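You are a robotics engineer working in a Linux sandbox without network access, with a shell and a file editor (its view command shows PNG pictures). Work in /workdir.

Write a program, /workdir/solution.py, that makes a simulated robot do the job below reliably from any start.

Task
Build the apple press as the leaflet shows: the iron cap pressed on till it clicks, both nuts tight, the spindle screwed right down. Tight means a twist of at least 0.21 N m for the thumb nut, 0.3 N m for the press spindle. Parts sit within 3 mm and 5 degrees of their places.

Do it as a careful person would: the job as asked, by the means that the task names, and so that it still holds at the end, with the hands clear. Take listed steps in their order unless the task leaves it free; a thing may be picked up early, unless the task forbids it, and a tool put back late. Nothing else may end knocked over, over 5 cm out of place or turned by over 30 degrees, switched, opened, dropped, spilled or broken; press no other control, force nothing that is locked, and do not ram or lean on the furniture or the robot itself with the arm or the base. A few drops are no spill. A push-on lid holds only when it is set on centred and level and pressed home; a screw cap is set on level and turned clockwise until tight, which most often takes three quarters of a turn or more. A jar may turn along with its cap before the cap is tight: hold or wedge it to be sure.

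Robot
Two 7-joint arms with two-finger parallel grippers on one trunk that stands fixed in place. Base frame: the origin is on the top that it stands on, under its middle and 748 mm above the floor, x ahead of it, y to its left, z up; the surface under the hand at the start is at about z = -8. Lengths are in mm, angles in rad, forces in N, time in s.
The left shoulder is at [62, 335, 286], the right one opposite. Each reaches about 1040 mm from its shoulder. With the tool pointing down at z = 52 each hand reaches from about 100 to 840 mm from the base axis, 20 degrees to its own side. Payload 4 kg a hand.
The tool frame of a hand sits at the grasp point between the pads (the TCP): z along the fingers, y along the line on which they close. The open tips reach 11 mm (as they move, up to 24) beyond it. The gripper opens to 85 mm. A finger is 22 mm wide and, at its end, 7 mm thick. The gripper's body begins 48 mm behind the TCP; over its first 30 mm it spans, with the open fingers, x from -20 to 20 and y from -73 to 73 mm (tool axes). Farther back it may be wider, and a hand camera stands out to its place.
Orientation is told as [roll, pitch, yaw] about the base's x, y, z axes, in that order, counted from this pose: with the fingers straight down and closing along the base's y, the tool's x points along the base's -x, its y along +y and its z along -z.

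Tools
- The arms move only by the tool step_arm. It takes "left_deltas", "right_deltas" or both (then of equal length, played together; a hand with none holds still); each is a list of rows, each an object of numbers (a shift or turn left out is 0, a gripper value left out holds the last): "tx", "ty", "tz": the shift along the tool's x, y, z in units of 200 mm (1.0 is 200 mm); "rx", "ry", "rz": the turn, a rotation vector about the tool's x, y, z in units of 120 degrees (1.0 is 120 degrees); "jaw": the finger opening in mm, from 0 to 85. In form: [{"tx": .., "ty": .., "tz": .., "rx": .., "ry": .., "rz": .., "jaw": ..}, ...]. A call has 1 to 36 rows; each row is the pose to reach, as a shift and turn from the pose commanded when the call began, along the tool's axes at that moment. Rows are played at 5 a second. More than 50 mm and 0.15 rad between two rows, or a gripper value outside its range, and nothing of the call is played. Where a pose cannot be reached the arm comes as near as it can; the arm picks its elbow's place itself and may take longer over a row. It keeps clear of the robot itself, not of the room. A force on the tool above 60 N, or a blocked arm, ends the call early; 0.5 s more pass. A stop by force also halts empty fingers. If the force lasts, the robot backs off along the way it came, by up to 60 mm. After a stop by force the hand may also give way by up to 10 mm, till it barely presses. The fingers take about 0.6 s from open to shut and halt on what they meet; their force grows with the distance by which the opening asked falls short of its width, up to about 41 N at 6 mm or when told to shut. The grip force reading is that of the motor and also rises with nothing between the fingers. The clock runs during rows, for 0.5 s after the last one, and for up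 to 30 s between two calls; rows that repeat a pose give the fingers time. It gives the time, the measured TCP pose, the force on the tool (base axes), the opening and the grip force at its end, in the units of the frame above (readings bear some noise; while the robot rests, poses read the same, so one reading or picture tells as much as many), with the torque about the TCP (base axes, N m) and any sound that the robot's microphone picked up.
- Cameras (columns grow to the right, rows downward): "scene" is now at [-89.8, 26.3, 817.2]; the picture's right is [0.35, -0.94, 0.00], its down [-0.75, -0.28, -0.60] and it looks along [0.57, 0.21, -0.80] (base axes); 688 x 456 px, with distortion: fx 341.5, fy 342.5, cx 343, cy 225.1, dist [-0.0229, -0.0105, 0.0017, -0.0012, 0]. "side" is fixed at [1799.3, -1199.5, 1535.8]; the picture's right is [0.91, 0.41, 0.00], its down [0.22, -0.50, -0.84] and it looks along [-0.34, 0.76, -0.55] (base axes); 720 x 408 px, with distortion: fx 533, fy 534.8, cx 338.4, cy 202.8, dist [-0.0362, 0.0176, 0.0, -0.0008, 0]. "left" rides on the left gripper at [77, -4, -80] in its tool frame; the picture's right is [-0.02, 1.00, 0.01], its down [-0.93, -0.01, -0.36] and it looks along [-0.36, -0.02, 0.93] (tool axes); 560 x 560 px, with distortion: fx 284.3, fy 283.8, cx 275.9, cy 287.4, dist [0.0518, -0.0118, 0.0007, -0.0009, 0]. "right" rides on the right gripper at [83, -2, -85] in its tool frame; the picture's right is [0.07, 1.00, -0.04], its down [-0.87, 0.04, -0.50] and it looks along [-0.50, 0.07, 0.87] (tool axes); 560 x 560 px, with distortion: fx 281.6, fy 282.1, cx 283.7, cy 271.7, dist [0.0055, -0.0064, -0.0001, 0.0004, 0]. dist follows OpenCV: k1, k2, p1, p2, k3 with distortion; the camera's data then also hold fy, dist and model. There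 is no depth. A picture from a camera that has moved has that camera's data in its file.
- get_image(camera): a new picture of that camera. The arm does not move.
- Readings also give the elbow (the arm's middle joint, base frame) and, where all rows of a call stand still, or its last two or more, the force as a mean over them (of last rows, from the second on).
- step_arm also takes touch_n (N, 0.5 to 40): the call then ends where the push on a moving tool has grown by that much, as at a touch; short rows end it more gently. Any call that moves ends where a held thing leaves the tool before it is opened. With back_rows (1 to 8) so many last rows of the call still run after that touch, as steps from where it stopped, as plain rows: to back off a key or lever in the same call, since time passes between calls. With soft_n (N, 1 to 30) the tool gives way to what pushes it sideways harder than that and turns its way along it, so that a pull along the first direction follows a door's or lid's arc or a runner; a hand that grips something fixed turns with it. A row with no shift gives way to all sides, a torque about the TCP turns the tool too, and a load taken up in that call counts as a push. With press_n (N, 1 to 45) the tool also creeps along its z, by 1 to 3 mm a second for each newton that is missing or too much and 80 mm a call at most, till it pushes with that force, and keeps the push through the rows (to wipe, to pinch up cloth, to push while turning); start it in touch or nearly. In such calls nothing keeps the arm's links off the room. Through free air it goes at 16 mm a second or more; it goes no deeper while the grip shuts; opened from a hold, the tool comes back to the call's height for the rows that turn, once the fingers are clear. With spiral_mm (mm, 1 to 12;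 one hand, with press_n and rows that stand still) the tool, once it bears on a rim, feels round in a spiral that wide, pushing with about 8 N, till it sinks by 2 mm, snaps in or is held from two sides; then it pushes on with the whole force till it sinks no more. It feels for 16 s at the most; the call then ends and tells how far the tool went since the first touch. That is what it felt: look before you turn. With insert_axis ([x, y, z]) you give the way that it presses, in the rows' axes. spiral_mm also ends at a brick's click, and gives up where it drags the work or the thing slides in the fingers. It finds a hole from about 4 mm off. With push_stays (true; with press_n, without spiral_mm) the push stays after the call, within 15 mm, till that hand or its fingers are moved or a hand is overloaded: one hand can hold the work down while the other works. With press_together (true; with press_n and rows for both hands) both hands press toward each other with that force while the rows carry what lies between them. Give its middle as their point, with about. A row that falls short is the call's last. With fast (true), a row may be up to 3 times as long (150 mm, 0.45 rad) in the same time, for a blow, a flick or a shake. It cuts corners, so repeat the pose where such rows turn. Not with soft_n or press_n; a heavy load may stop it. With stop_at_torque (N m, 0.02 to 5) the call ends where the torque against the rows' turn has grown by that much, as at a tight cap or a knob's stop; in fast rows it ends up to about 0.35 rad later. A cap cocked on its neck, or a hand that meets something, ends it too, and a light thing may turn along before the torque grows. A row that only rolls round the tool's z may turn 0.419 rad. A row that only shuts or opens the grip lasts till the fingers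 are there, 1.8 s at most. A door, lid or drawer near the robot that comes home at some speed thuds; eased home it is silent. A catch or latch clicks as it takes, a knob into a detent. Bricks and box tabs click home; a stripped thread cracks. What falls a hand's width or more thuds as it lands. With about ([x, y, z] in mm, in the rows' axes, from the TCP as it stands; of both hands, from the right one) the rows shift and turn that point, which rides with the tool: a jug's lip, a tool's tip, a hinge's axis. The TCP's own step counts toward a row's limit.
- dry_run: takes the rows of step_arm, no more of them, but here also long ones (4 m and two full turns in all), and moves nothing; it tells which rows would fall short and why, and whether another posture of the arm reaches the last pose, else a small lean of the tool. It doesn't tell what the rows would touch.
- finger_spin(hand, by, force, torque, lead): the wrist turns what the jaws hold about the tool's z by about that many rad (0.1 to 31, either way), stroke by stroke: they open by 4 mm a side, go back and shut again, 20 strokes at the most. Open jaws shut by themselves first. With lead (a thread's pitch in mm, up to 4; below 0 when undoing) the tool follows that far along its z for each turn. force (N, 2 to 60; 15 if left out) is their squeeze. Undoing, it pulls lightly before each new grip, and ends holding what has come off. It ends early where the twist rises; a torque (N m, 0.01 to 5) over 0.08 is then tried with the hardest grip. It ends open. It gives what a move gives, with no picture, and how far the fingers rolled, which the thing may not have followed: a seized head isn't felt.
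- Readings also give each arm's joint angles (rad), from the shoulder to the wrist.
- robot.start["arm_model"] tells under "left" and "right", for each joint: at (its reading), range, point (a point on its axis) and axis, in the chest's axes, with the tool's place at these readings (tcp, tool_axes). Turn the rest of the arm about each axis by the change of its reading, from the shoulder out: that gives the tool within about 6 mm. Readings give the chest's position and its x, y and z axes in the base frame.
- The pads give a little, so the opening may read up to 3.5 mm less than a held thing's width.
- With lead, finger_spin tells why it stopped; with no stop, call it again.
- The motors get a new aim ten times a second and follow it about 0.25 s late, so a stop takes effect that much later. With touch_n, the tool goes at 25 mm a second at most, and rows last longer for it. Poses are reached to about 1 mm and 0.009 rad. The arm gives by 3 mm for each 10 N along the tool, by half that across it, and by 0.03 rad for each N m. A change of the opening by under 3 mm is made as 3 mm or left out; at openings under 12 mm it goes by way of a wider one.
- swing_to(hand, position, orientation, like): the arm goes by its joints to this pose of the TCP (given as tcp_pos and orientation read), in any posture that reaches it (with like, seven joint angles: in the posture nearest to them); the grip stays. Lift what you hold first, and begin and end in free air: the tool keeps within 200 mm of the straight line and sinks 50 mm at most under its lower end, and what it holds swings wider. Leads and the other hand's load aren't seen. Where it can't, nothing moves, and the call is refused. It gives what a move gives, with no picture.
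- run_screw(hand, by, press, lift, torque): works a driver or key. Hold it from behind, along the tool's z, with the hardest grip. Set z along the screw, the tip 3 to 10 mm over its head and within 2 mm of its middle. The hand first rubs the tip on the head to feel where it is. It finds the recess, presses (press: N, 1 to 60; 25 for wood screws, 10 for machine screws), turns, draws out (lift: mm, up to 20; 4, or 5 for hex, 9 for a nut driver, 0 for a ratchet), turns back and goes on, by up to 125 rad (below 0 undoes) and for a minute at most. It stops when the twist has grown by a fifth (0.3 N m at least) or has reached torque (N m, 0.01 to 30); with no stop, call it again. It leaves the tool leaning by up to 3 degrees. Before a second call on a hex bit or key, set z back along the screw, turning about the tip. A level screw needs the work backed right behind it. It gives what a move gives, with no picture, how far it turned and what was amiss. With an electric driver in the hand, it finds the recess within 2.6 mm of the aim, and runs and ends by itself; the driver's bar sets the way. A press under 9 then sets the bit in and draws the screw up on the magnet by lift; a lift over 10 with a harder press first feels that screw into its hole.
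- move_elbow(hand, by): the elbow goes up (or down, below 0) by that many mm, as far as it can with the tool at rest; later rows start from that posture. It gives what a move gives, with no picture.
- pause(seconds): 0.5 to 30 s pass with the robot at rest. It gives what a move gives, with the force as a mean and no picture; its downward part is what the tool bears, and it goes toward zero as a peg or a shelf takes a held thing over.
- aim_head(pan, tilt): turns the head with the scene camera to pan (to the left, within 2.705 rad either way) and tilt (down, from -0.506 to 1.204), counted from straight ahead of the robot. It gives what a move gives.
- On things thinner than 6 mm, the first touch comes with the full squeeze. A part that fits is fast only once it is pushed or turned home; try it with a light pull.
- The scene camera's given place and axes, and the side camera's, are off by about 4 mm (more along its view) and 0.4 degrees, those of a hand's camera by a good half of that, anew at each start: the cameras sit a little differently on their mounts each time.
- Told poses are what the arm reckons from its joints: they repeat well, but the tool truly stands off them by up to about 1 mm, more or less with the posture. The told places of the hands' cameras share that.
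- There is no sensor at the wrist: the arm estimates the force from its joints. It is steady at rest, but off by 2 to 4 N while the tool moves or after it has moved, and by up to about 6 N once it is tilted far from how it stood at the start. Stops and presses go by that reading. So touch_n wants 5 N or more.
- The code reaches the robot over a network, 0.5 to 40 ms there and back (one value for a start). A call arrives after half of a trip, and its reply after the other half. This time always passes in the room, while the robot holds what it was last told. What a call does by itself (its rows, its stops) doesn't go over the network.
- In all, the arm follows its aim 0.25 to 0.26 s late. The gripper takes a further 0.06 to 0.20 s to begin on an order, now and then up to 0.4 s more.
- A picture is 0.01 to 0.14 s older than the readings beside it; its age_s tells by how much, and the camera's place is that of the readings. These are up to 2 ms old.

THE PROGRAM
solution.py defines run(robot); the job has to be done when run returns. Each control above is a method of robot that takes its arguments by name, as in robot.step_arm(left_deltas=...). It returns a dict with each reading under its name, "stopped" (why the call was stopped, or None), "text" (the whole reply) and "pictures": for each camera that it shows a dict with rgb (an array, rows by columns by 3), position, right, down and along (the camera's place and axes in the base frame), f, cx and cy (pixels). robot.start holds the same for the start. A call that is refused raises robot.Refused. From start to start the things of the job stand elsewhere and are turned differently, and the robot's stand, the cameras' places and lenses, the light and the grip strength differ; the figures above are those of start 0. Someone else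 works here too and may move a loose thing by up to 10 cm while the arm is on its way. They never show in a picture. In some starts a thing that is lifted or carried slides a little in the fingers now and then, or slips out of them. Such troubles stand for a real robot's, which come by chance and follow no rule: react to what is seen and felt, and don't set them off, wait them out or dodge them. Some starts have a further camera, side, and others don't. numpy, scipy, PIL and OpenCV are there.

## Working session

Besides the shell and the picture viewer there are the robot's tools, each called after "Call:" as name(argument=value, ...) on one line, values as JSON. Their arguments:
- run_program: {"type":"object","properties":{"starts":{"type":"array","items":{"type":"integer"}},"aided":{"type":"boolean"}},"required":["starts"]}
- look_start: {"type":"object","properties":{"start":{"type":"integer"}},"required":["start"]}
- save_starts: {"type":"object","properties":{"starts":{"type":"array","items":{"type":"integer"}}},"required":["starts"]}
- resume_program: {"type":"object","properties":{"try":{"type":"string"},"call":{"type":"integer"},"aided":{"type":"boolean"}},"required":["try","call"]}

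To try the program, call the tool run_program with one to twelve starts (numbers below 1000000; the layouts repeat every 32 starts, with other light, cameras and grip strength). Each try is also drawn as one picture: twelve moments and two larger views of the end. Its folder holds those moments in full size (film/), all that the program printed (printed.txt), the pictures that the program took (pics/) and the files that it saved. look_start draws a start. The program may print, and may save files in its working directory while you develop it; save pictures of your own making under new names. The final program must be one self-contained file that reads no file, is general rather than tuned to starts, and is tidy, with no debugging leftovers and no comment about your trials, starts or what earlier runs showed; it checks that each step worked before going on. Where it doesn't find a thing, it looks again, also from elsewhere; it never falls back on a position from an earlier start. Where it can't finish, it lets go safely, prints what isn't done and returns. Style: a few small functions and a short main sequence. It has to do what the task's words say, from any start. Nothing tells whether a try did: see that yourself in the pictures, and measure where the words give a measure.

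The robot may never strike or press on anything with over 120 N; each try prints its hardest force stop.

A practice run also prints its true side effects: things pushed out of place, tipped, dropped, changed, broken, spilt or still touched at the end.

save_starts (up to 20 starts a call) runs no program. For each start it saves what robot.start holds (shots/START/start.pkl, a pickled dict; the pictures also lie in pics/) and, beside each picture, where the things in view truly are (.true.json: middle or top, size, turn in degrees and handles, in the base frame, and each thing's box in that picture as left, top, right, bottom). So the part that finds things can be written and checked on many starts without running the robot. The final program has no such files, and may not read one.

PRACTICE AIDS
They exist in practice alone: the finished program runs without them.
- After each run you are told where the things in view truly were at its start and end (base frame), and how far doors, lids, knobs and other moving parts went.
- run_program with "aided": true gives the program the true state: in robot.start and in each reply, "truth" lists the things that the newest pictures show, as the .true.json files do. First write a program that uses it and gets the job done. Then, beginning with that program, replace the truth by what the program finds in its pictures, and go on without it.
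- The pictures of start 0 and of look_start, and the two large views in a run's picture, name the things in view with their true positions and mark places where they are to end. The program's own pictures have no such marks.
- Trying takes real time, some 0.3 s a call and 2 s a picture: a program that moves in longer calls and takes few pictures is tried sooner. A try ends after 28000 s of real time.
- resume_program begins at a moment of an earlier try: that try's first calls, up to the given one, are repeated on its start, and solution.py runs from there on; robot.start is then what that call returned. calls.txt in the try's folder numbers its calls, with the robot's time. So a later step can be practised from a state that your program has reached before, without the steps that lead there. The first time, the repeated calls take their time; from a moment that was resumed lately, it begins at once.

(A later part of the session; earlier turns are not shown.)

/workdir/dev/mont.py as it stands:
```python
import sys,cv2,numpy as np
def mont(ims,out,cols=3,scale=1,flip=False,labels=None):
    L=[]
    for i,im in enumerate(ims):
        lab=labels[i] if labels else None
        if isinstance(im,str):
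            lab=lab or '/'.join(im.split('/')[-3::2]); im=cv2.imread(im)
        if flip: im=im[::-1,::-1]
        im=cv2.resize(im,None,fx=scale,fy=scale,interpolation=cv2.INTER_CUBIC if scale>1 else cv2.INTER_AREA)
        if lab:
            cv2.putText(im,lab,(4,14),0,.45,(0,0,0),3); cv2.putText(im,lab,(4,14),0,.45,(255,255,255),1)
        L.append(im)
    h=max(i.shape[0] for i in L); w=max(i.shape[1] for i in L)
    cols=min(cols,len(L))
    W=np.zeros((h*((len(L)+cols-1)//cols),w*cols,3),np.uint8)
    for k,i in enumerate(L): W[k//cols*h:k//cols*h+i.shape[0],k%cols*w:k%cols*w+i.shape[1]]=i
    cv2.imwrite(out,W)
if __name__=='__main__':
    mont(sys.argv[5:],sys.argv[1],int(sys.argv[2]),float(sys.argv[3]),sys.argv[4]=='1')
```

```bash
cd /workdir; ls runs/035_start136/pics | head -100 | tr '\n' ' '; cd dev; cat at.py; python3 at.py 035_start136 340 400 0 0.7 4
```

```text
000_left.json 000_left.png 000_right.json 000_right.png 000_scene.json 000_scene.png 000_side.json 000_side.png 009_left.json 009_left.png 012_left.json 012_left.png 016_left.json 016_left.png 018_left.json 018_left.png 021_left.json 021_left.png 023_left.json 023_left.png 026_left.json 026_left.png 040_right.json 040_right.png 045_right.json 045_right.png 048_right.json 048_right.png 052_right.json 052_right.png 054_right.json 054_right.png 057_right.json 057_right.png 060_right.json 060_right.png 063_right.json 063_right.png 069_left.json 069_left.png 072_left.json 072_left.png 077_left.json 077_left.png 080_left.json 080_left.png 092_left.json 092_left.png 097_left.json 097_left.png 100_left.json 100_left.png 104_left.json 104_left.png 107_left.json 107_left.png 112_left.json 112_left.png 115_left.json 115_left.png 118_left.json 118_left.png 122_left.json 122_left.png 125_left.json 125_left.png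 129_left.json 129_left.png 134_left.json 134_left.png 138_left.json 138_left.png 143_left.json 143_left.png 147_left.json 147_left.png 156_left.json 156_left.png 167_left.json 167_left.png 171_left.json 171_left.png 174_left.json 174_left.png 182_right.json 182_right.png 190_right.json 190_right.png 195_right.json 195_right.png 199_right.json 199_right.png 203_right.json 203_right.png 207_right.json 207_right.png 210_right.json 210_right.png 214_right.json 214_right.png # at.py RUN t0 t1 [x0,y0,x1,y1] [scale] [cols]: the pictures taken between two times -> view/a.png
import sys,glob,cv2
sys.path.insert(0,'/workdir/dev')
from mont import mont
def pics(run,t0,t1):
    T=[float(l.split()[1]) for l in open(f'/workdir/runs/{run}/calls.txt') if 'get_image' in l]
    F=sorted((f for f in glob.glob(f'/workdir/runs/{run}/pics/*.png') if '/000_' not in f),key=lambda f:int(f.split('/')[-1].split('_')[0]))
    return [(t,f) for t,f in zip(T,F) if t0<=t<=t1]
if __name__=='__main__':
    a=sys.argv[1:]+[None]*3; P=pics(a[0],float(a[1]),float(a[2])); x0,y0,x1,y1=map(int,(a[3] or '0,0,560,560').split(','))
    mont([cv2.imread(f)[y0:y1,x0:x1] for t,f in P],'/workdir/view/a.png',int(a[5] or 4),float(a[4] or .7),labels=[f"{t} {f.split('/')[-1]}" for t,f in P])Traceback (most recent call last):
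  File "/workdir/dev/at.py", line 10, in <module>
    a=sys.argv[1:]+[None]*3; P=pics(a[0],float(a[1]),float(a[2])); x0,y0,x1,y1=map(int,(a[3] or '0,0,560,560').split(','))
                                                                   ^^^^^^^^^^^
ValueError: not enough values to unpack (expected 4, got 1)
```

View /workdir/runs/035_start136/film.png

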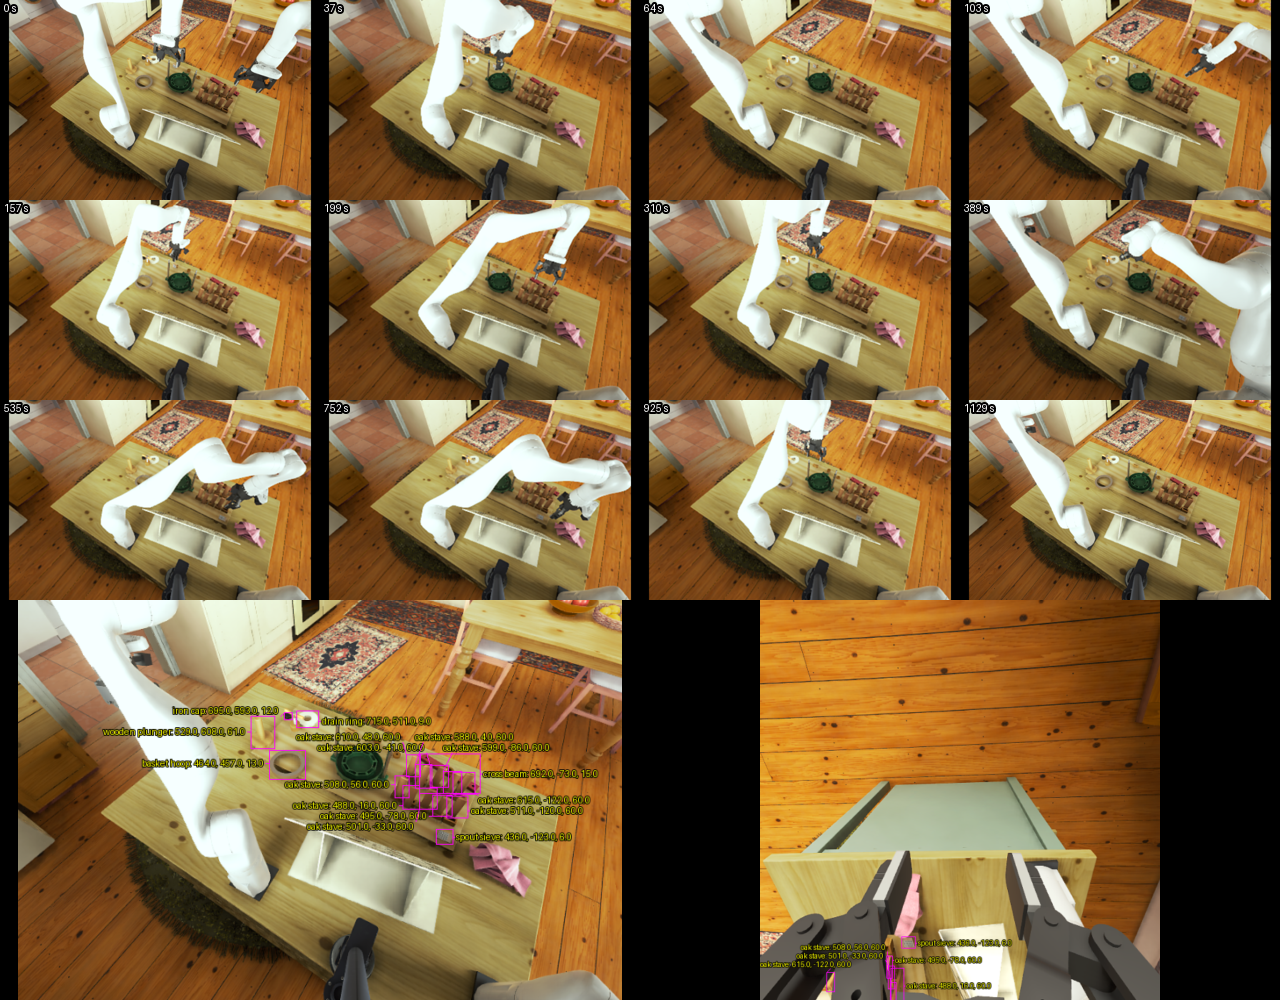

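```bash
cd /workdir; cat src/e1_bench.py; cat src/e3_survey.py
```

```text
# ---------------------------------------------------------------- the bench

class Part:
    def __init__(self, kind, pose, size, score=1.0):
        self.kind, self.pose, self.shape = kind, pose, SHAPES[kind].at(np.eye(4), size)
        self.centre, self.least_score = self.shape.edges[:, :3].mean(0), np.clip(0.8 * score, 0.33, 0.45)
        self.clarity = 0.72 if kind == "spindle" else 1.0
        self.built_in, self.studied = False, False

    def middle(self, pose=None):
        return carry(self.pose if pose is None else pose, self.centre)

    def end_for_end(self, pose):
        return pose @ shift(z=self.shape.edges[:, 2].max()) @ turn(X * PI)

    def sits(self, pose, place):
        """Whether the part at this pose is as near to its place as the job asks."""
        return norm(self.middle(pose) - self.middle(place)) < 2.8 and pose[2, 2] > np.cos(4.5 * DEG)

    def has_entered(self, place):
        """Whether the part sits in its place, or on the thread that leads there."""
        if self.kind not in THREADS:
            return self.sits(self.pose, place)
        x, y, z = self.middle() - self.middle(place)
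        return np.hypot(x, y) < 8 and -4 < z < THREADS[self.kind].length + 4 and self.pose[2, 2] > np.cos(7 * DEG)


class Bench:
    """What is known of the press and its parts, and the arms that work among them, one at a time."""

    def __init__(self, robot):
        self.robot = robot
        self.arms = [Arm(robot, side) for side in ("left", "right")]
        self.press, self.board, self.size = None, None, 1.0
        self.parts, self.refuted, self.tried, self.wary = [], [], [], False
        self.first_views, self.first_things = [], None

    def spot(self, x=0.0, y=0.0, z=0.0):
        """The pose of a place given in the press's frame at size 1."""
        return self.press @ shift(*np.multiply((x, y, z), self.size))

    def on_board(self, x=0.0, y=0.0, z=0.0):
        return self.board @ shift(*np.multiply((x, y, z), self.size))

    def holders(self, kind):
        """The poses in which a part of this kind stands in a holder."""
        return [self.on_board(*holder.poses[0, :2, 3]) @ turn(Z * PI / 2) for holder in HOLDERS.get(kind, ())]

    def assembly(self):
        """The press as far as it is built."""
        return join(PRESS.at(self.press, self.size), *(p.shape.at(p.pose) for p in self.parts if p.built_in))

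    def move_press(self, pose):
        """Notes that the press, which stands loose, is now at this place on the board."""
        change = frame(np.r_[pose[:2, 3], self.press[2, 3]], Z, pose[:3, 0]) @ inv(self.press)
        self.press = change @ self.press
        for part in self.parts:
            if part.built_in:
                part.pose = change @ part.pose

    def things(self, without=None):
        return join(PRESS.at(self.press, self.size), FIXTURES.at(self.board, self.size),
                    *(p.shape.at(p.pose) for p in self.parts if p not in (without, self.arm.held)))

    def has_room(self, part, pose, margin):
        """Whether the part at this pose keeps this far from the other things, apart from a holder it stands in."""
        shape, others = part.shape.at(pose), self.things(part)
        if part.kind in HOLDERS and pose[2, 2] > 0.9:
            others = join(PRESS.at(self.press, self.size), *(p.shape.at(p.pose) for p in self.parts if p is not part))
        return gap(shape, others, abs(margin) + 1) > margin and np.median(others.distance(core(shape))) > 1

    def off_press(self, point):
        return norm(point[:2] - self.press[:2, 3])

    def part_in(self, kind, place):
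        return next((part for part in self.parts if part.kind == kind and part.has_entered(place)), None)

    def doubt(self, *parts):
        """Notes that the parts may not be where they seem to be."""
        for part in parts:
            self.refuted.append((part.kind, part.middle()))
            part.least_score = np.inf

    def ground(self):
        return join(BOARD, TABLE).at(self.board, self.size)

    def surroundings(self):
        """The arms' feet, and the space behind the board, where the leaflet leans."""
        feet = [tube(55, 0, 270).at(shift(*arm.shoulder[:2])) for arm in self.arms]
        slope = box((100, 1000, 290), (-50, -380, 145)).at(shift(-180) @ turn(Y * -25 * DEG))
        return join(*feet, join(slope, box((150, 1000, 262), (-375, -380, 131))).at(self.board))

    def room(self):
        if self.press is None:
            return box((3000, 3000, 420))
        return join(self.surroundings(), self.ground(), self.things())

    def hazards(self):
        """Where a part may have come to stand unseen: anywhere on the table, and in the beam."""
        table = box((3000, 3000, 250))
        if any(part.built_in and part.kind == "beam" for part in self.parts):
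            return join(table, tube(45, 0, 265).at(self.press))
        return table

    def travel(self, goal, arm=None):
        """Goes to the goal by a free way; after a mishap it comes down there slowly, ready to stop at a touch."""
        arm = arm or self.arm
        for prepare in (arm.raise_elbow, arm.raise_elbow, arm.straighten):
            prepare()
            corners = arm.route(goal, arm.body(), self.room(), self.hazards())
            if arm.follow(corners[:4]) and arm.follow(corners[3:], touch_n=15) if self.wary else arm.follow(corners):
                return
            say(arm, "travel off", goal)
        raise Failed("the arm did not get there")

    def park(self, arm):
        self.travel(arm.pose_at(np.r_[370, np.sign(arm.shoulder[1]) * 1.15, 650, -Z, arm.stance(arm.pose)[6]]), arm)

    def use(self, arm):
        if arm is not self.arm:
            self.park(self.arm)
            self.arm = arm

    def viewpoint(self, arm, target, eye):
        """A free pose in reach from which the arm's camera sees the target, and how far it is from the eye."""
        body, room, roll = hand_shape(85), join(self.room(), self.hazards()), arm.stance(arm.pose)[6]
        easy = arm.shoulder + unit((eye - arm.shoulder) * (1, 1, 0)) * 420 + 120 * Z
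        for share in np.arange(0, 1.01, 0.1):
            place, options = eye + (easy - eye) * share, []
            for spin, nod in itertools.product(np.arange(0, 2 * PI, PI / 8), (0, -0.3)):
                pose = frame(place, target - place, Y) @ turn(Z * spin) @ turn(X * nod) @ inv(arm.mount)
                stance = arm.stance(pose)
                if arm.leeway(stance) > 0:
                    options.append((np.arccos(-pose[2, 2]) + 0.1 * abs(stance[6] - roll) - nod, pose))
            for _, pose in sorted(options, key=lambda option: option[0]):
                if arm.clearance(pose, body, room) > 20:
                    return pose, norm(place - eye)
        return None, np.inf

    def look(self, target, eye, any_arm=False):
        options = [(*self.viewpoint(arm, target, eye), arm) for arm in (self.arms if any_arm else [self.arm])]
        pose, _, arm = min(options, key=lambda option: option[1] + 120 * (option[2] is not self.arm))
        if pose is None:
            raise Failed("no place to look from")
        self.use(arm)
        arm.jaw = 85
        self.travel(pose)
        return arm.view()

    def circle_press(self):
        sights = [((20, 110, 30), (-90, 90, 300)), ((20, -110, 30), (-90, -90, 320)), ((30, 0, 30), (20, -60, 380)),
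                  ((40, -100, 30), (150, -90, 300)), ((40, 100, 30), (150, 90, 260))]
        return [self.look(self.on_board(*target)[:3, 3], self.on_board(*eye)[:3, 3]) for target, eye in sights]

    def look_round(self, aside=(0, 0, 0)):
        sights = [((-30, 300), (-80, 260, 330)), ((40, 380), (60, 420, 300)), ((100, 240), (140, 240, 300))]
        return [self.look(self.on_board(x, side * y)[:3, 3], self.on_board(u, side * v, w)[:3, 3] + aside, any_arm=True)
                for side in (-1, 1) for (x, y), (u, v, w) in sights[::-side]]

    def first_view_like(self, view):
        """The first survey's view from the same place, by the same camera if it can be."""
        near = [first for first in self.first_views if norm(first.eye - view.eye) < 25]
        return min(near, key=lambda first: any(first.focal != view.focal), default=None)

    def touch(self, point, force=6):
        """Sets the shut fingers down on a point between the posts, and returns the height at which they bear."""
        arm, tips = self.arm, shift(z=tip_reach(0))
        goal = max((frame(point, -Z, side * self.press[:3, 0]) @ inv(tips) for side in (1, -1)),
                   key=lambda pose: arm.leeway(arm.stance(pose)))
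        arm.jaw = 0
        self.travel(shift(z=15) @ goal)
        arm.slide(shift(z=-12) @ goal, 3, touch_n=6)
        arm.press(force, 6)
        return (arm.pose @ tips)[2, 3]


# ---------------------------------------------------------------- taking stock

def spot_press(bench):
    """Finds the press roughly, by its colour and then from above by its shape."""
    views = [View(bench.robot.start["pictures"][name]) for name in ("scene", "left", "right")]
    for eye in ((400, 300, 520), (450, 0, 520), None):
        spot, found = greenest_spot(views), []
        views = [bench.look(spot, spot + offset) for offset in ((60, 60, 340), (-60, 60, 340))]
        for height in (-3, 6, 15):
            for _, pose in candidates(PRESS.at(np.eye(4), 0.97), views, shift(*spot[:2], height), (200, 200),
                                      np.arange(0, 2 * PI, 3 * DEG), 1):
                trial = [copy.copy(view) for view in views]
                pose, size, _ = calibrate(pose, 0.97, trial, (20, 10), (6, 4, 3, 2))
                found.append((support(PRESS.at(pose, size), trial)[0], pose, size))
        score, pose, size = max(found, key=lambda f: f[0])
        log("press spotted", round(score, 2))
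        if score > 0.45:
            return pose, size, views
        if eye:
            views = [bench.look(np.multiply(eye, (1.3, 1, 0)), np.array(eye, float))]
    raise Failed("the press's base is not to be seen")


def find_press(bench):
    """Measures the press, its height by touch, and on it the errors of the cameras and arms.  Returns the views."""
    left, right = bench.arms
    right.straighten()
    bench.park(right)
    left.straighten()
    bench.press, bench.size, views = spot_press(bench)
    bench.board = bench.press
    views += bench.circle_press()
    bench.press, bench.size, first = calibrate(bench.press, bench.size, views, (20, 10))
    floor = bench.spot(z=FLOOR)[:3, 3]
    felt = shift(z=bench.touch(floor) - floor[2]) @ bench.press
    left.lift(30)
    log("seen z", round(bench.press[2, 3], 1))
    bench.press, bench.size, second = calibrate(felt, bench.size, views, (20, 0.01))
    bench.board, left.mount_error = bench.press, first @ second
    bench.use(right)
    more = bench.circle_press()
    seen, _, right.mount_error = calibrate(bench.press, bench.size, more, (0.2, 0.1))
    right.offset = (bench.press - seen)[:3, 3]
    for thing in (right, *more):
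        thing.pose = shift(*right.offset) @ thing.pose
    log("press", vec(bench.press), round(bench.size, 3), vec(left.mount_error), vec(right.mount_error), support(bench.assembly(), views), support(bench.assembly(), more))
    return views + more


def followed(shape, pose, views, least, blockers=None):
    """Where a thing that stood at this pose stands now.  With less than the least support it is sought farther off."""
    poses, extent = [pose], np.abs(shape.edges[:, :2]).max(0)
    if support(shape.at(pose), views, blockers)[0] < least:
        headings = np.arange(-120, 121, 3) / extent.max()
        poses += [found for _, found in candidates(shape, views, pose, extent + 130, headings, 3)]
    poses = [fit(shape, pose, views, (3, 3, 0, 0, 0, 0.03), blockers, reaches=(7, 4, 2)) for pose in poses]
    return max(poses, key=lambda pose: support(shape.at(pose), views, blockers)[0])


def take_stock(bench, views, lost="hoop", seated=None):
    """Brings the list of the loose parts into line with the views; it looks first for the kind that may be lost."""
    search, doubtful = Search(bench, views), []
    for part in [p for p in bench.parts if not p.built_in and p is not seated]:
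        (score, part.pose), part.studied = search.polished(part, part.pose, bench.things(part), 0), False
        if score < part.least_score:
            log("gone", part.kind, round(score, 2), part.middle())
            bench.parts.remove(part)
            doubtful.append(part)
    search.changes = [Change(bench, view) for view in views if bench.first_view_like(view)]
    for thorough, kind in itertools.product((False, True), sorted(TINTS, key=lambda kind: kind != lost)):
        missing = COUNTS[kind] - sum(part.kind == kind for part in bench.parts)
        hints = [part.pose for part in doubtful if part.kind == kind]
        if missing > 0:
            rests = RESTS[kind][:None if thorough or hints or kind == "spindle" else 1]
            search.add(kind, missing, rests, hints, 0.2 if thorough else 0.27)
    dump(bench, views)


def survey(bench):
    """Finds the press and its parts, and keeps the views to tell later on what has changed."""
    views = find_press(bench)
    for aside in ((0, 0, 0), (0, -50, 30)):
        if len(bench.parts) < sum(COUNTS.values()):
            views += bench.look_round(aside)
            take_stock(bench, views)
    bench.first_views, bench.first_things = views, bench.things()
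    for view in views:
        view.image = cv2.convertScaleAbs(view.image)


def sight_in_seat(bench, part, places, views):
    """The support and the pose of the part at the best of these places, where it may lean a little."""
    poses = [place @ turn(0.03 * lean) for place in places for lean in (0 * X, X, -X, Y, -Y)]
    return best_fit(part.shape, poses, views, (0.6, 0.6, 0.8, 0.015, 0.015, 0.03), bench.things(part))


def mouth(kind, place):
    """Where a part is set down: in its place, or where its thread begins."""
    return shift(z=THREADS[kind].length) @ place if kind in THREADS else place


def find_in_seat(bench, kind, place, views):
    """Notes and returns the part that the views show in this place or on its thread, if there is one."""
    known = bench.part_in(kind, place)
    part = known or Part(kind, mouth(kind, place), bench.size)
    height = part.pose[2, 3] - place[2, 3] if kind in THREADS else 0
    places = [shift(z=height) @ place @ turn(Z * heading) for heading in (ROUND / 2 if kind == "spindle" else [0])]
    score, part.pose = sight_in_seat(bench, part, places, views)
    log("in seat?", vec(inv(place) @ part.pose), round(score, 2))
    if score < 0.42 or not part.has_entered(place):
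        return None
    if not known:
        bench.parts.append(part)
    return part
```

```bash
cd /workdir; cat src/f2_handling.py
```

```text
# ---------------------------------------------------------------- picking and placing

ASIDES = (130, 70, 230), (-70, -130, 230)
ROLLS = np.linspace(-0.28, 0.28, 8)


def pick_up(bench, move):
    part, arm, grip, _ = move
    bench.use(arm)
    bench.tried.append((arm, part.pose @ grip.pose))
    arm.jaw = grip.free
    bench.travel(hover(part.pose @ grip.pose))
    views, others = [arm.view()], bench.things(part)
    lean = 0.03 if part.kind == "spindle" and part.pose[2, 2] < 0.9 else 0.005
    pose = fit(part.shape, part.pose, views, (2, 2, 0.2, lean, lean, 0.05), others, shift(*part.middle()), (8, 4, 2))
    log("pregrasp", vec(inv(part.pose) @ pose), support(part.shape.at(pose), views, others))
    if support(part.shape.at(pose), views, others)[0] < 0.33 * part.clarity:
        bench.doubt(part)
        raise Failed(f"the {part.kind} is no longer where it was")
    part.pose, goal = pose, pose @ grip.pose
    arm.slide((goal + hover(goal)) / 2, 8)
    arm.slide(goal, touch_n=10)
    say(arm, "at", goal)
    if arm.pose[2, 3] > goal[2, 3] + 3:
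        raise Failed(f"the fingers met something beside the {part.kind}")
    arm.set_jaw(grip.shut)
    say(arm, "shut %.1f" % grip.width, goal)
    if grip.width and abs(arm.opening - grip.width) > 3.4:
        bench.doubt(part)
        raise Failed(f"the fingers missed the {part.kind}")
    arm.held, arm.hold, arm.grip = part, inv(grip.pose), grip
    if any(draw := way_out(bench, part, pose)):
        arm.slide(shift(*draw[:2], 4) @ arm.pose, 5, touch_n=12)
    if arm.lift(LIFT, 5, touch_n=18)["stopped"]:
        say(arm, "lift")
        raise Failed(f"the {part.kind} did not come up")


def sight_hold(bench, views, trust):
    """Measures how the held part has slid or rolled in the fingers; that has to show by more than trust to count."""
    arm, part, pads = bench.arm, bench.arm.held, bench.arm.pose @ shift(z=14)
    spread = (1, 0.3, 1, 0.02, 0.02, 0.02) if part.kind == "spindle" else (1, 0.3, 1, 0.003, 0.02, 0.005)
    poses = [about(pads, np.array(slid)) @ arm.pose @ arm.hold
             for slid in itertools.product((0, 3, -3), [0], (0, 3, 6, -3), [0], (0, 0.06, -0.06), [0])]
    score, pose = best_fit(part.shape, poses, views, spread, bench.things(), pads, trust)
    if score < 0.56 * part.clarity and part.kind in ("beam", "spindle"):
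        rolls = [about(axis, np.r_[0 * Z, Z * angle]) for axis in part.shape.poses[1:] for angle in ROLLS]
        poses = [slid @ roll for slid in poses for roll in rolls]
        rolled = best_fit(part.shape, poses, views, spread, bench.things(), pads, 0)
        log("narrow", round(score, 2), "rolled", round(rolled[0], 2))
        if rolled[0] > max(0.56 * part.clarity, score + 0.08):
            score, pose = rolled
    log("hold", vec(inv(pads) @ pose @ inv(arm.hold) @ shift(z=14)), round(score, 2))
    if score < (0.5 if part.kind == "beam" else 0.3):
        raise Failed(f"the {part.kind} does not show in the fingers")
    arm.hold = inv(arm.pose) @ pose


def sight_seat(bench, pose, views):
    """Where a seat is for the arm in this posture, by the press or the holders that the views show."""
    arm, in_press, spread = bench.arm, bench.off_press(pose[:3, 3]) < 110, (0.7, 0.7, 0.4, 0, 0, 0.003)
    host = bench.assembly() if in_press else FIXTURES.at(bench.board, bench.size)
    host, blockers = host.at(inv(pose)), apart_from(bench.things(), host)
    if arm.held:
        blockers = join(blockers, arm.held.shape.at(arm.pose @ arm.hold))
    place = fit(host, pose, views, spread, blockers, reaches=(4, 2))
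    score, count = support(host.at(place), views, blockers)
    log("host", vec(inv(pose) @ place), (score, count))
    if in_press and score < 0.47 and count > 50:
        poses = [shift(*off) @ pose for off in itertools.product((0, 3, -3), (0, 3, -3), (0, 1.2, -1.2))]
        score, place = best_fit(host, poses, views, spread, blockers)
        log("wider", vec(inv(pose) @ place), round(score, 2))
        if score < 0.36:
            raise Failed("the press is no longer where it was")
    return place


def put(bench, seat):
    """Lowers the held part into the seat, and returns where it found the seat."""
    arm = bench.arm

    def height():
        return (arm.pose @ arm.hold)[2, 3] - place[2, 3]

    bench.travel(shift(z=seat.lead + ABOVE) @ seat.pose @ inv(arm.hold))
    for trust in (0.12, 0.04, 0):
        views = [arm.view()]
        sight_hold(bench, views, trust)
        place = sight_seat(bench, seat.pose, views)
        arm.creep(place, seat.lead + np.array([8, 5, 2]))
        arm.lift(-height() - 3, 3, touch_n=8)
        log("down", vec(inv(place) @ arm.pose @ arm.hold), arm.force)
        if "blocked" in (arm.reply["stopped"] or ""):
            raise Failed("the arm was blocked")
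        if height() > seat.slack and seat.lead:
            arm.press(8, spiral_mm=4, insert_axis=(-arm.pose[2, :3]).tolist())
            say(arm, "spiral")
            log("down", vec(inv(place) @ arm.pose @ arm.hold))
        if height() <= seat.slack:
            return place
        arm.lift(seat.lead + ABOVE - height(), 6)
    raise Failed(f"the {arm.held.kind} does not go into its place")


def release(arm):
    arm.held.pose, arm.held = arm.pose @ arm.hold, None
    arm.set_jaw(arm.grip.free)
    arm.slide(hover(arm.pose), 12)


def study(bench, part):
    """Looks from several sides at how a part rests."""
    middle = part.middle()
    views = [bench.look(middle, middle + offset, any_arm=True) for offset in ((-70, 100, 230), *ASIDES)]
    score, part.pose = Search(bench, views).polished(part, part.pose, bench.things(part), 12)
    log("studied", part.middle().round(), part.pose[2, :3], round(score, 2))
    part.studied = True
    if score < 0.22:
        bench.doubt(part)
        raise Failed(f"the {part.kind} is not where it seemed to be")


def turned_as_left(part, place):
    """The place with the heading in which the hand left the part; a spindle may have lagged behind the fingers."""
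    if part.kind not in THREADS:
        return [place]
    lags = (0, 0.12, 0.24, 0.36, 0.48) if part.kind in OBLONG else [0]
    return [frame(place[:3, 3], Z, part.pose[:3, 0]) @ turn(Z * lag) for lag in lags]


def confirm(bench, part, place):
    """Sees that the part stands in its seat; in doubt it looks from two more places."""
    views, middle = [bench.arm.view()], part.middle(place)
    for offset in (None, *ASIDES):
        if offset:
            views.append(bench.look(middle, middle + offset))
        score, pose = sight_in_seat(bench, part, turned_as_left(part, place), views)
        log("seated", vec(inv(place) @ pose), round(score, 2))
        if score > (0.42 if offset else 0.48) and part.sits(pose, place):
            part.pose, part.built_in = pose, True
            return
    raise Failed(f"the {part.kind} does not sit in its place")


def click_on(bench, cap):
    """Presses the cap down with the finger tips, harder and harder, till it is heard to click home."""
    arm = bench.arm
    bench.touch(carry(cap.pose, 18 * Z))
    for force in (15, 25, 35, 45):
        arm.press(force)
        if arm.heard_click:
            break
    else:
        arm.lift(-2.5, 1)
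    say(arm, f"click {(arm.pose[2, 3] - tip_reach(0) - bench.press[2, 3]) / bench.size:.1f}")
    arm.lift(20, 5)
    arm.jaw = 60
    arm.lift(20)
    if not any(arm.heard_click for arm in bench.arms):
        raise Failed("the cap did not click")


# ---------------------------------------------------------------- screwing

CLEAR = 22


def top_grip(bench, part):
    return next(grip for grip in grips(part.kind, bench.size) if slant(grip.pose) < 0.01)


def line_up(bench, part, place):
    """Brings a hand over the part and turns it half round.  Returns where it saw the seat, and its idle twist."""
    grip = top_grip(bench, part)
    tool = shift(*place[:2, 3], part.pose[2, 3] + CLEAR) @ grip.pose
    stances = {arm: np.r_[arm.stance(tool)[:6], -PI / 2] for arm in bench.arms}
    bench.use(max(bench.arms, key=lambda arm: arm.leeway(stances[arm]) + 40 * (arm is bench.arm)))
    arm = bench.arm
    arm.jaw = grip.free
    bench.travel(arm.pose_at(stances[arm]))
    first = sight_seat(bench, place, [arm.view()])
    idle = np.mean([arm.roll(PI / 24) for _ in range(24)])
    log("idle", round(idle, 2), arm.side)
    seen = (first + sight_seat(bench, place, [arm.view()])) / 2
    bench.move_press(seen @ inv(place) @ bench.press)
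    return seen, idle


def take_hold(bench, part, place):
    """Looks how the part stands on its thread, turns the hand back as far as it can, and grips the part."""
    arm, grip, others = bench.arm, top_grip(bench, part), bench.things(part)
    poses = turned_as_left(part, shift(*place[:2, 3], part.pose[2, 3]))
    spread = (0.2, 0.2, 1.5, 0.004, 0.004, 0.05 * (part.kind in OBLONG))
    views = [arm.view()]
    pose = best_fit(part.shape, poses, views, spread, others)[1]
    score = sight_in_seat(bench, part, [pose], views)[0]
    log("stands", vec(inv(place) @ pose), vec(inv(poses[0]) @ pose), round(score, 2))
    if score < 0.25:
        raise Failed(f"the {part.kind} has not taken the thread")
    part.pose, stance = pose, arm.stance(frame(np.r_[place[:2, 3], pose[2, 3]], Z, pose[:3, 0]) @ grip.pose)
    stance[6] = (stance[6] + 2.9) % THREADS[part.kind].period - 2.9
    arm.roll(stance[6] - arm.stance(arm.pose)[6])
    for _ in range(4):
        if arm.slide(arm.pose_at(stance), 8, touch_n=12)["stopped"]:
            raise Failed(f"the fingers met the {part.kind}")
        if norm((arm.pose - place)[:2, 3]) < 0.4:
            break
    arm.set_jaw(0)
    say(arm, f"hold {_}", arm.pose_at(stance))
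    if abs(arm.opening - grip.width) > 3.4:
        raise Failed(f"the fingers missed the {part.kind}")


def stroke(arm, thread, height, idle):
    """Turns the gripped part, which is this high over its seat.  If it gets tight, returns the twist that it bore.

    Near the seat it goes by small steps and adds up the noisy readings of the twist.  The part is tight when they
    lie well over the tight twist, or when they stay high for long and the part prises the fingers open.
    """
    left, free = 2.85 - arm.stance(arm.pose)[6], (height - 1.2) / thread.pitch * 2 * PI - 1
    if free > 0.5:
        arm.roll(min(left, free), press_n=4, stop_at_torque=0.6)
        say(arm, f"stroke {arm.stance(arm.pose)[6]:.2f}")
    left, loads, surplus, narrowest = 2.85 - arm.stance(arm.pose)[6], [], np.zeros(2), arm.opening
    while left > 0.03:
        step = 0.03 if surplus[1] > 0.1 else 0.1
        loads.append(arm.roll(step, thread.pitch) - idle)
        print(f"{100 * loads[-1]:.0f}" + "^" * (arm.opening > narrowest + 0.25), *extra(arm.reply), end=" ")
        left, narrowest = left - step, min(narrowest, arm.opening)
        surplus = np.maximum(surplus + loads[-1] - thread.tight * np.array([1.2, 0.6]), 0)
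        if surplus[0] > 0.6 or surplus[1] > 10 * thread.tight and arm.opening > narrowest + 0.25:
            return np.convolve(loads, np.ones(3) / 3).max()
    return None


def screw_down(bench, part, place):
    """Turns the part down its thread, stroke by stroke, till it is tight."""
    place, idle = line_up(bench, part, place)
    arm = bench.arm
    for _ in range(16):
        take_hold(bench, part, place)
        hold = inv(arm.pose) @ part.pose
        twist = stroke(arm, THREADS[part.kind], (part.pose - place)[2, 3], idle)
        part.pose = arm.pose @ hold
        arm.set_jaw(top_grip(bench, part).free)
        arm.lift(CLEAR, 8)
        if twist:
            print(f"The {part.kind} is tight at {twist:.2f} N m.")
            return
    raise Failed(f"the {part.kind} does not get tight")
```

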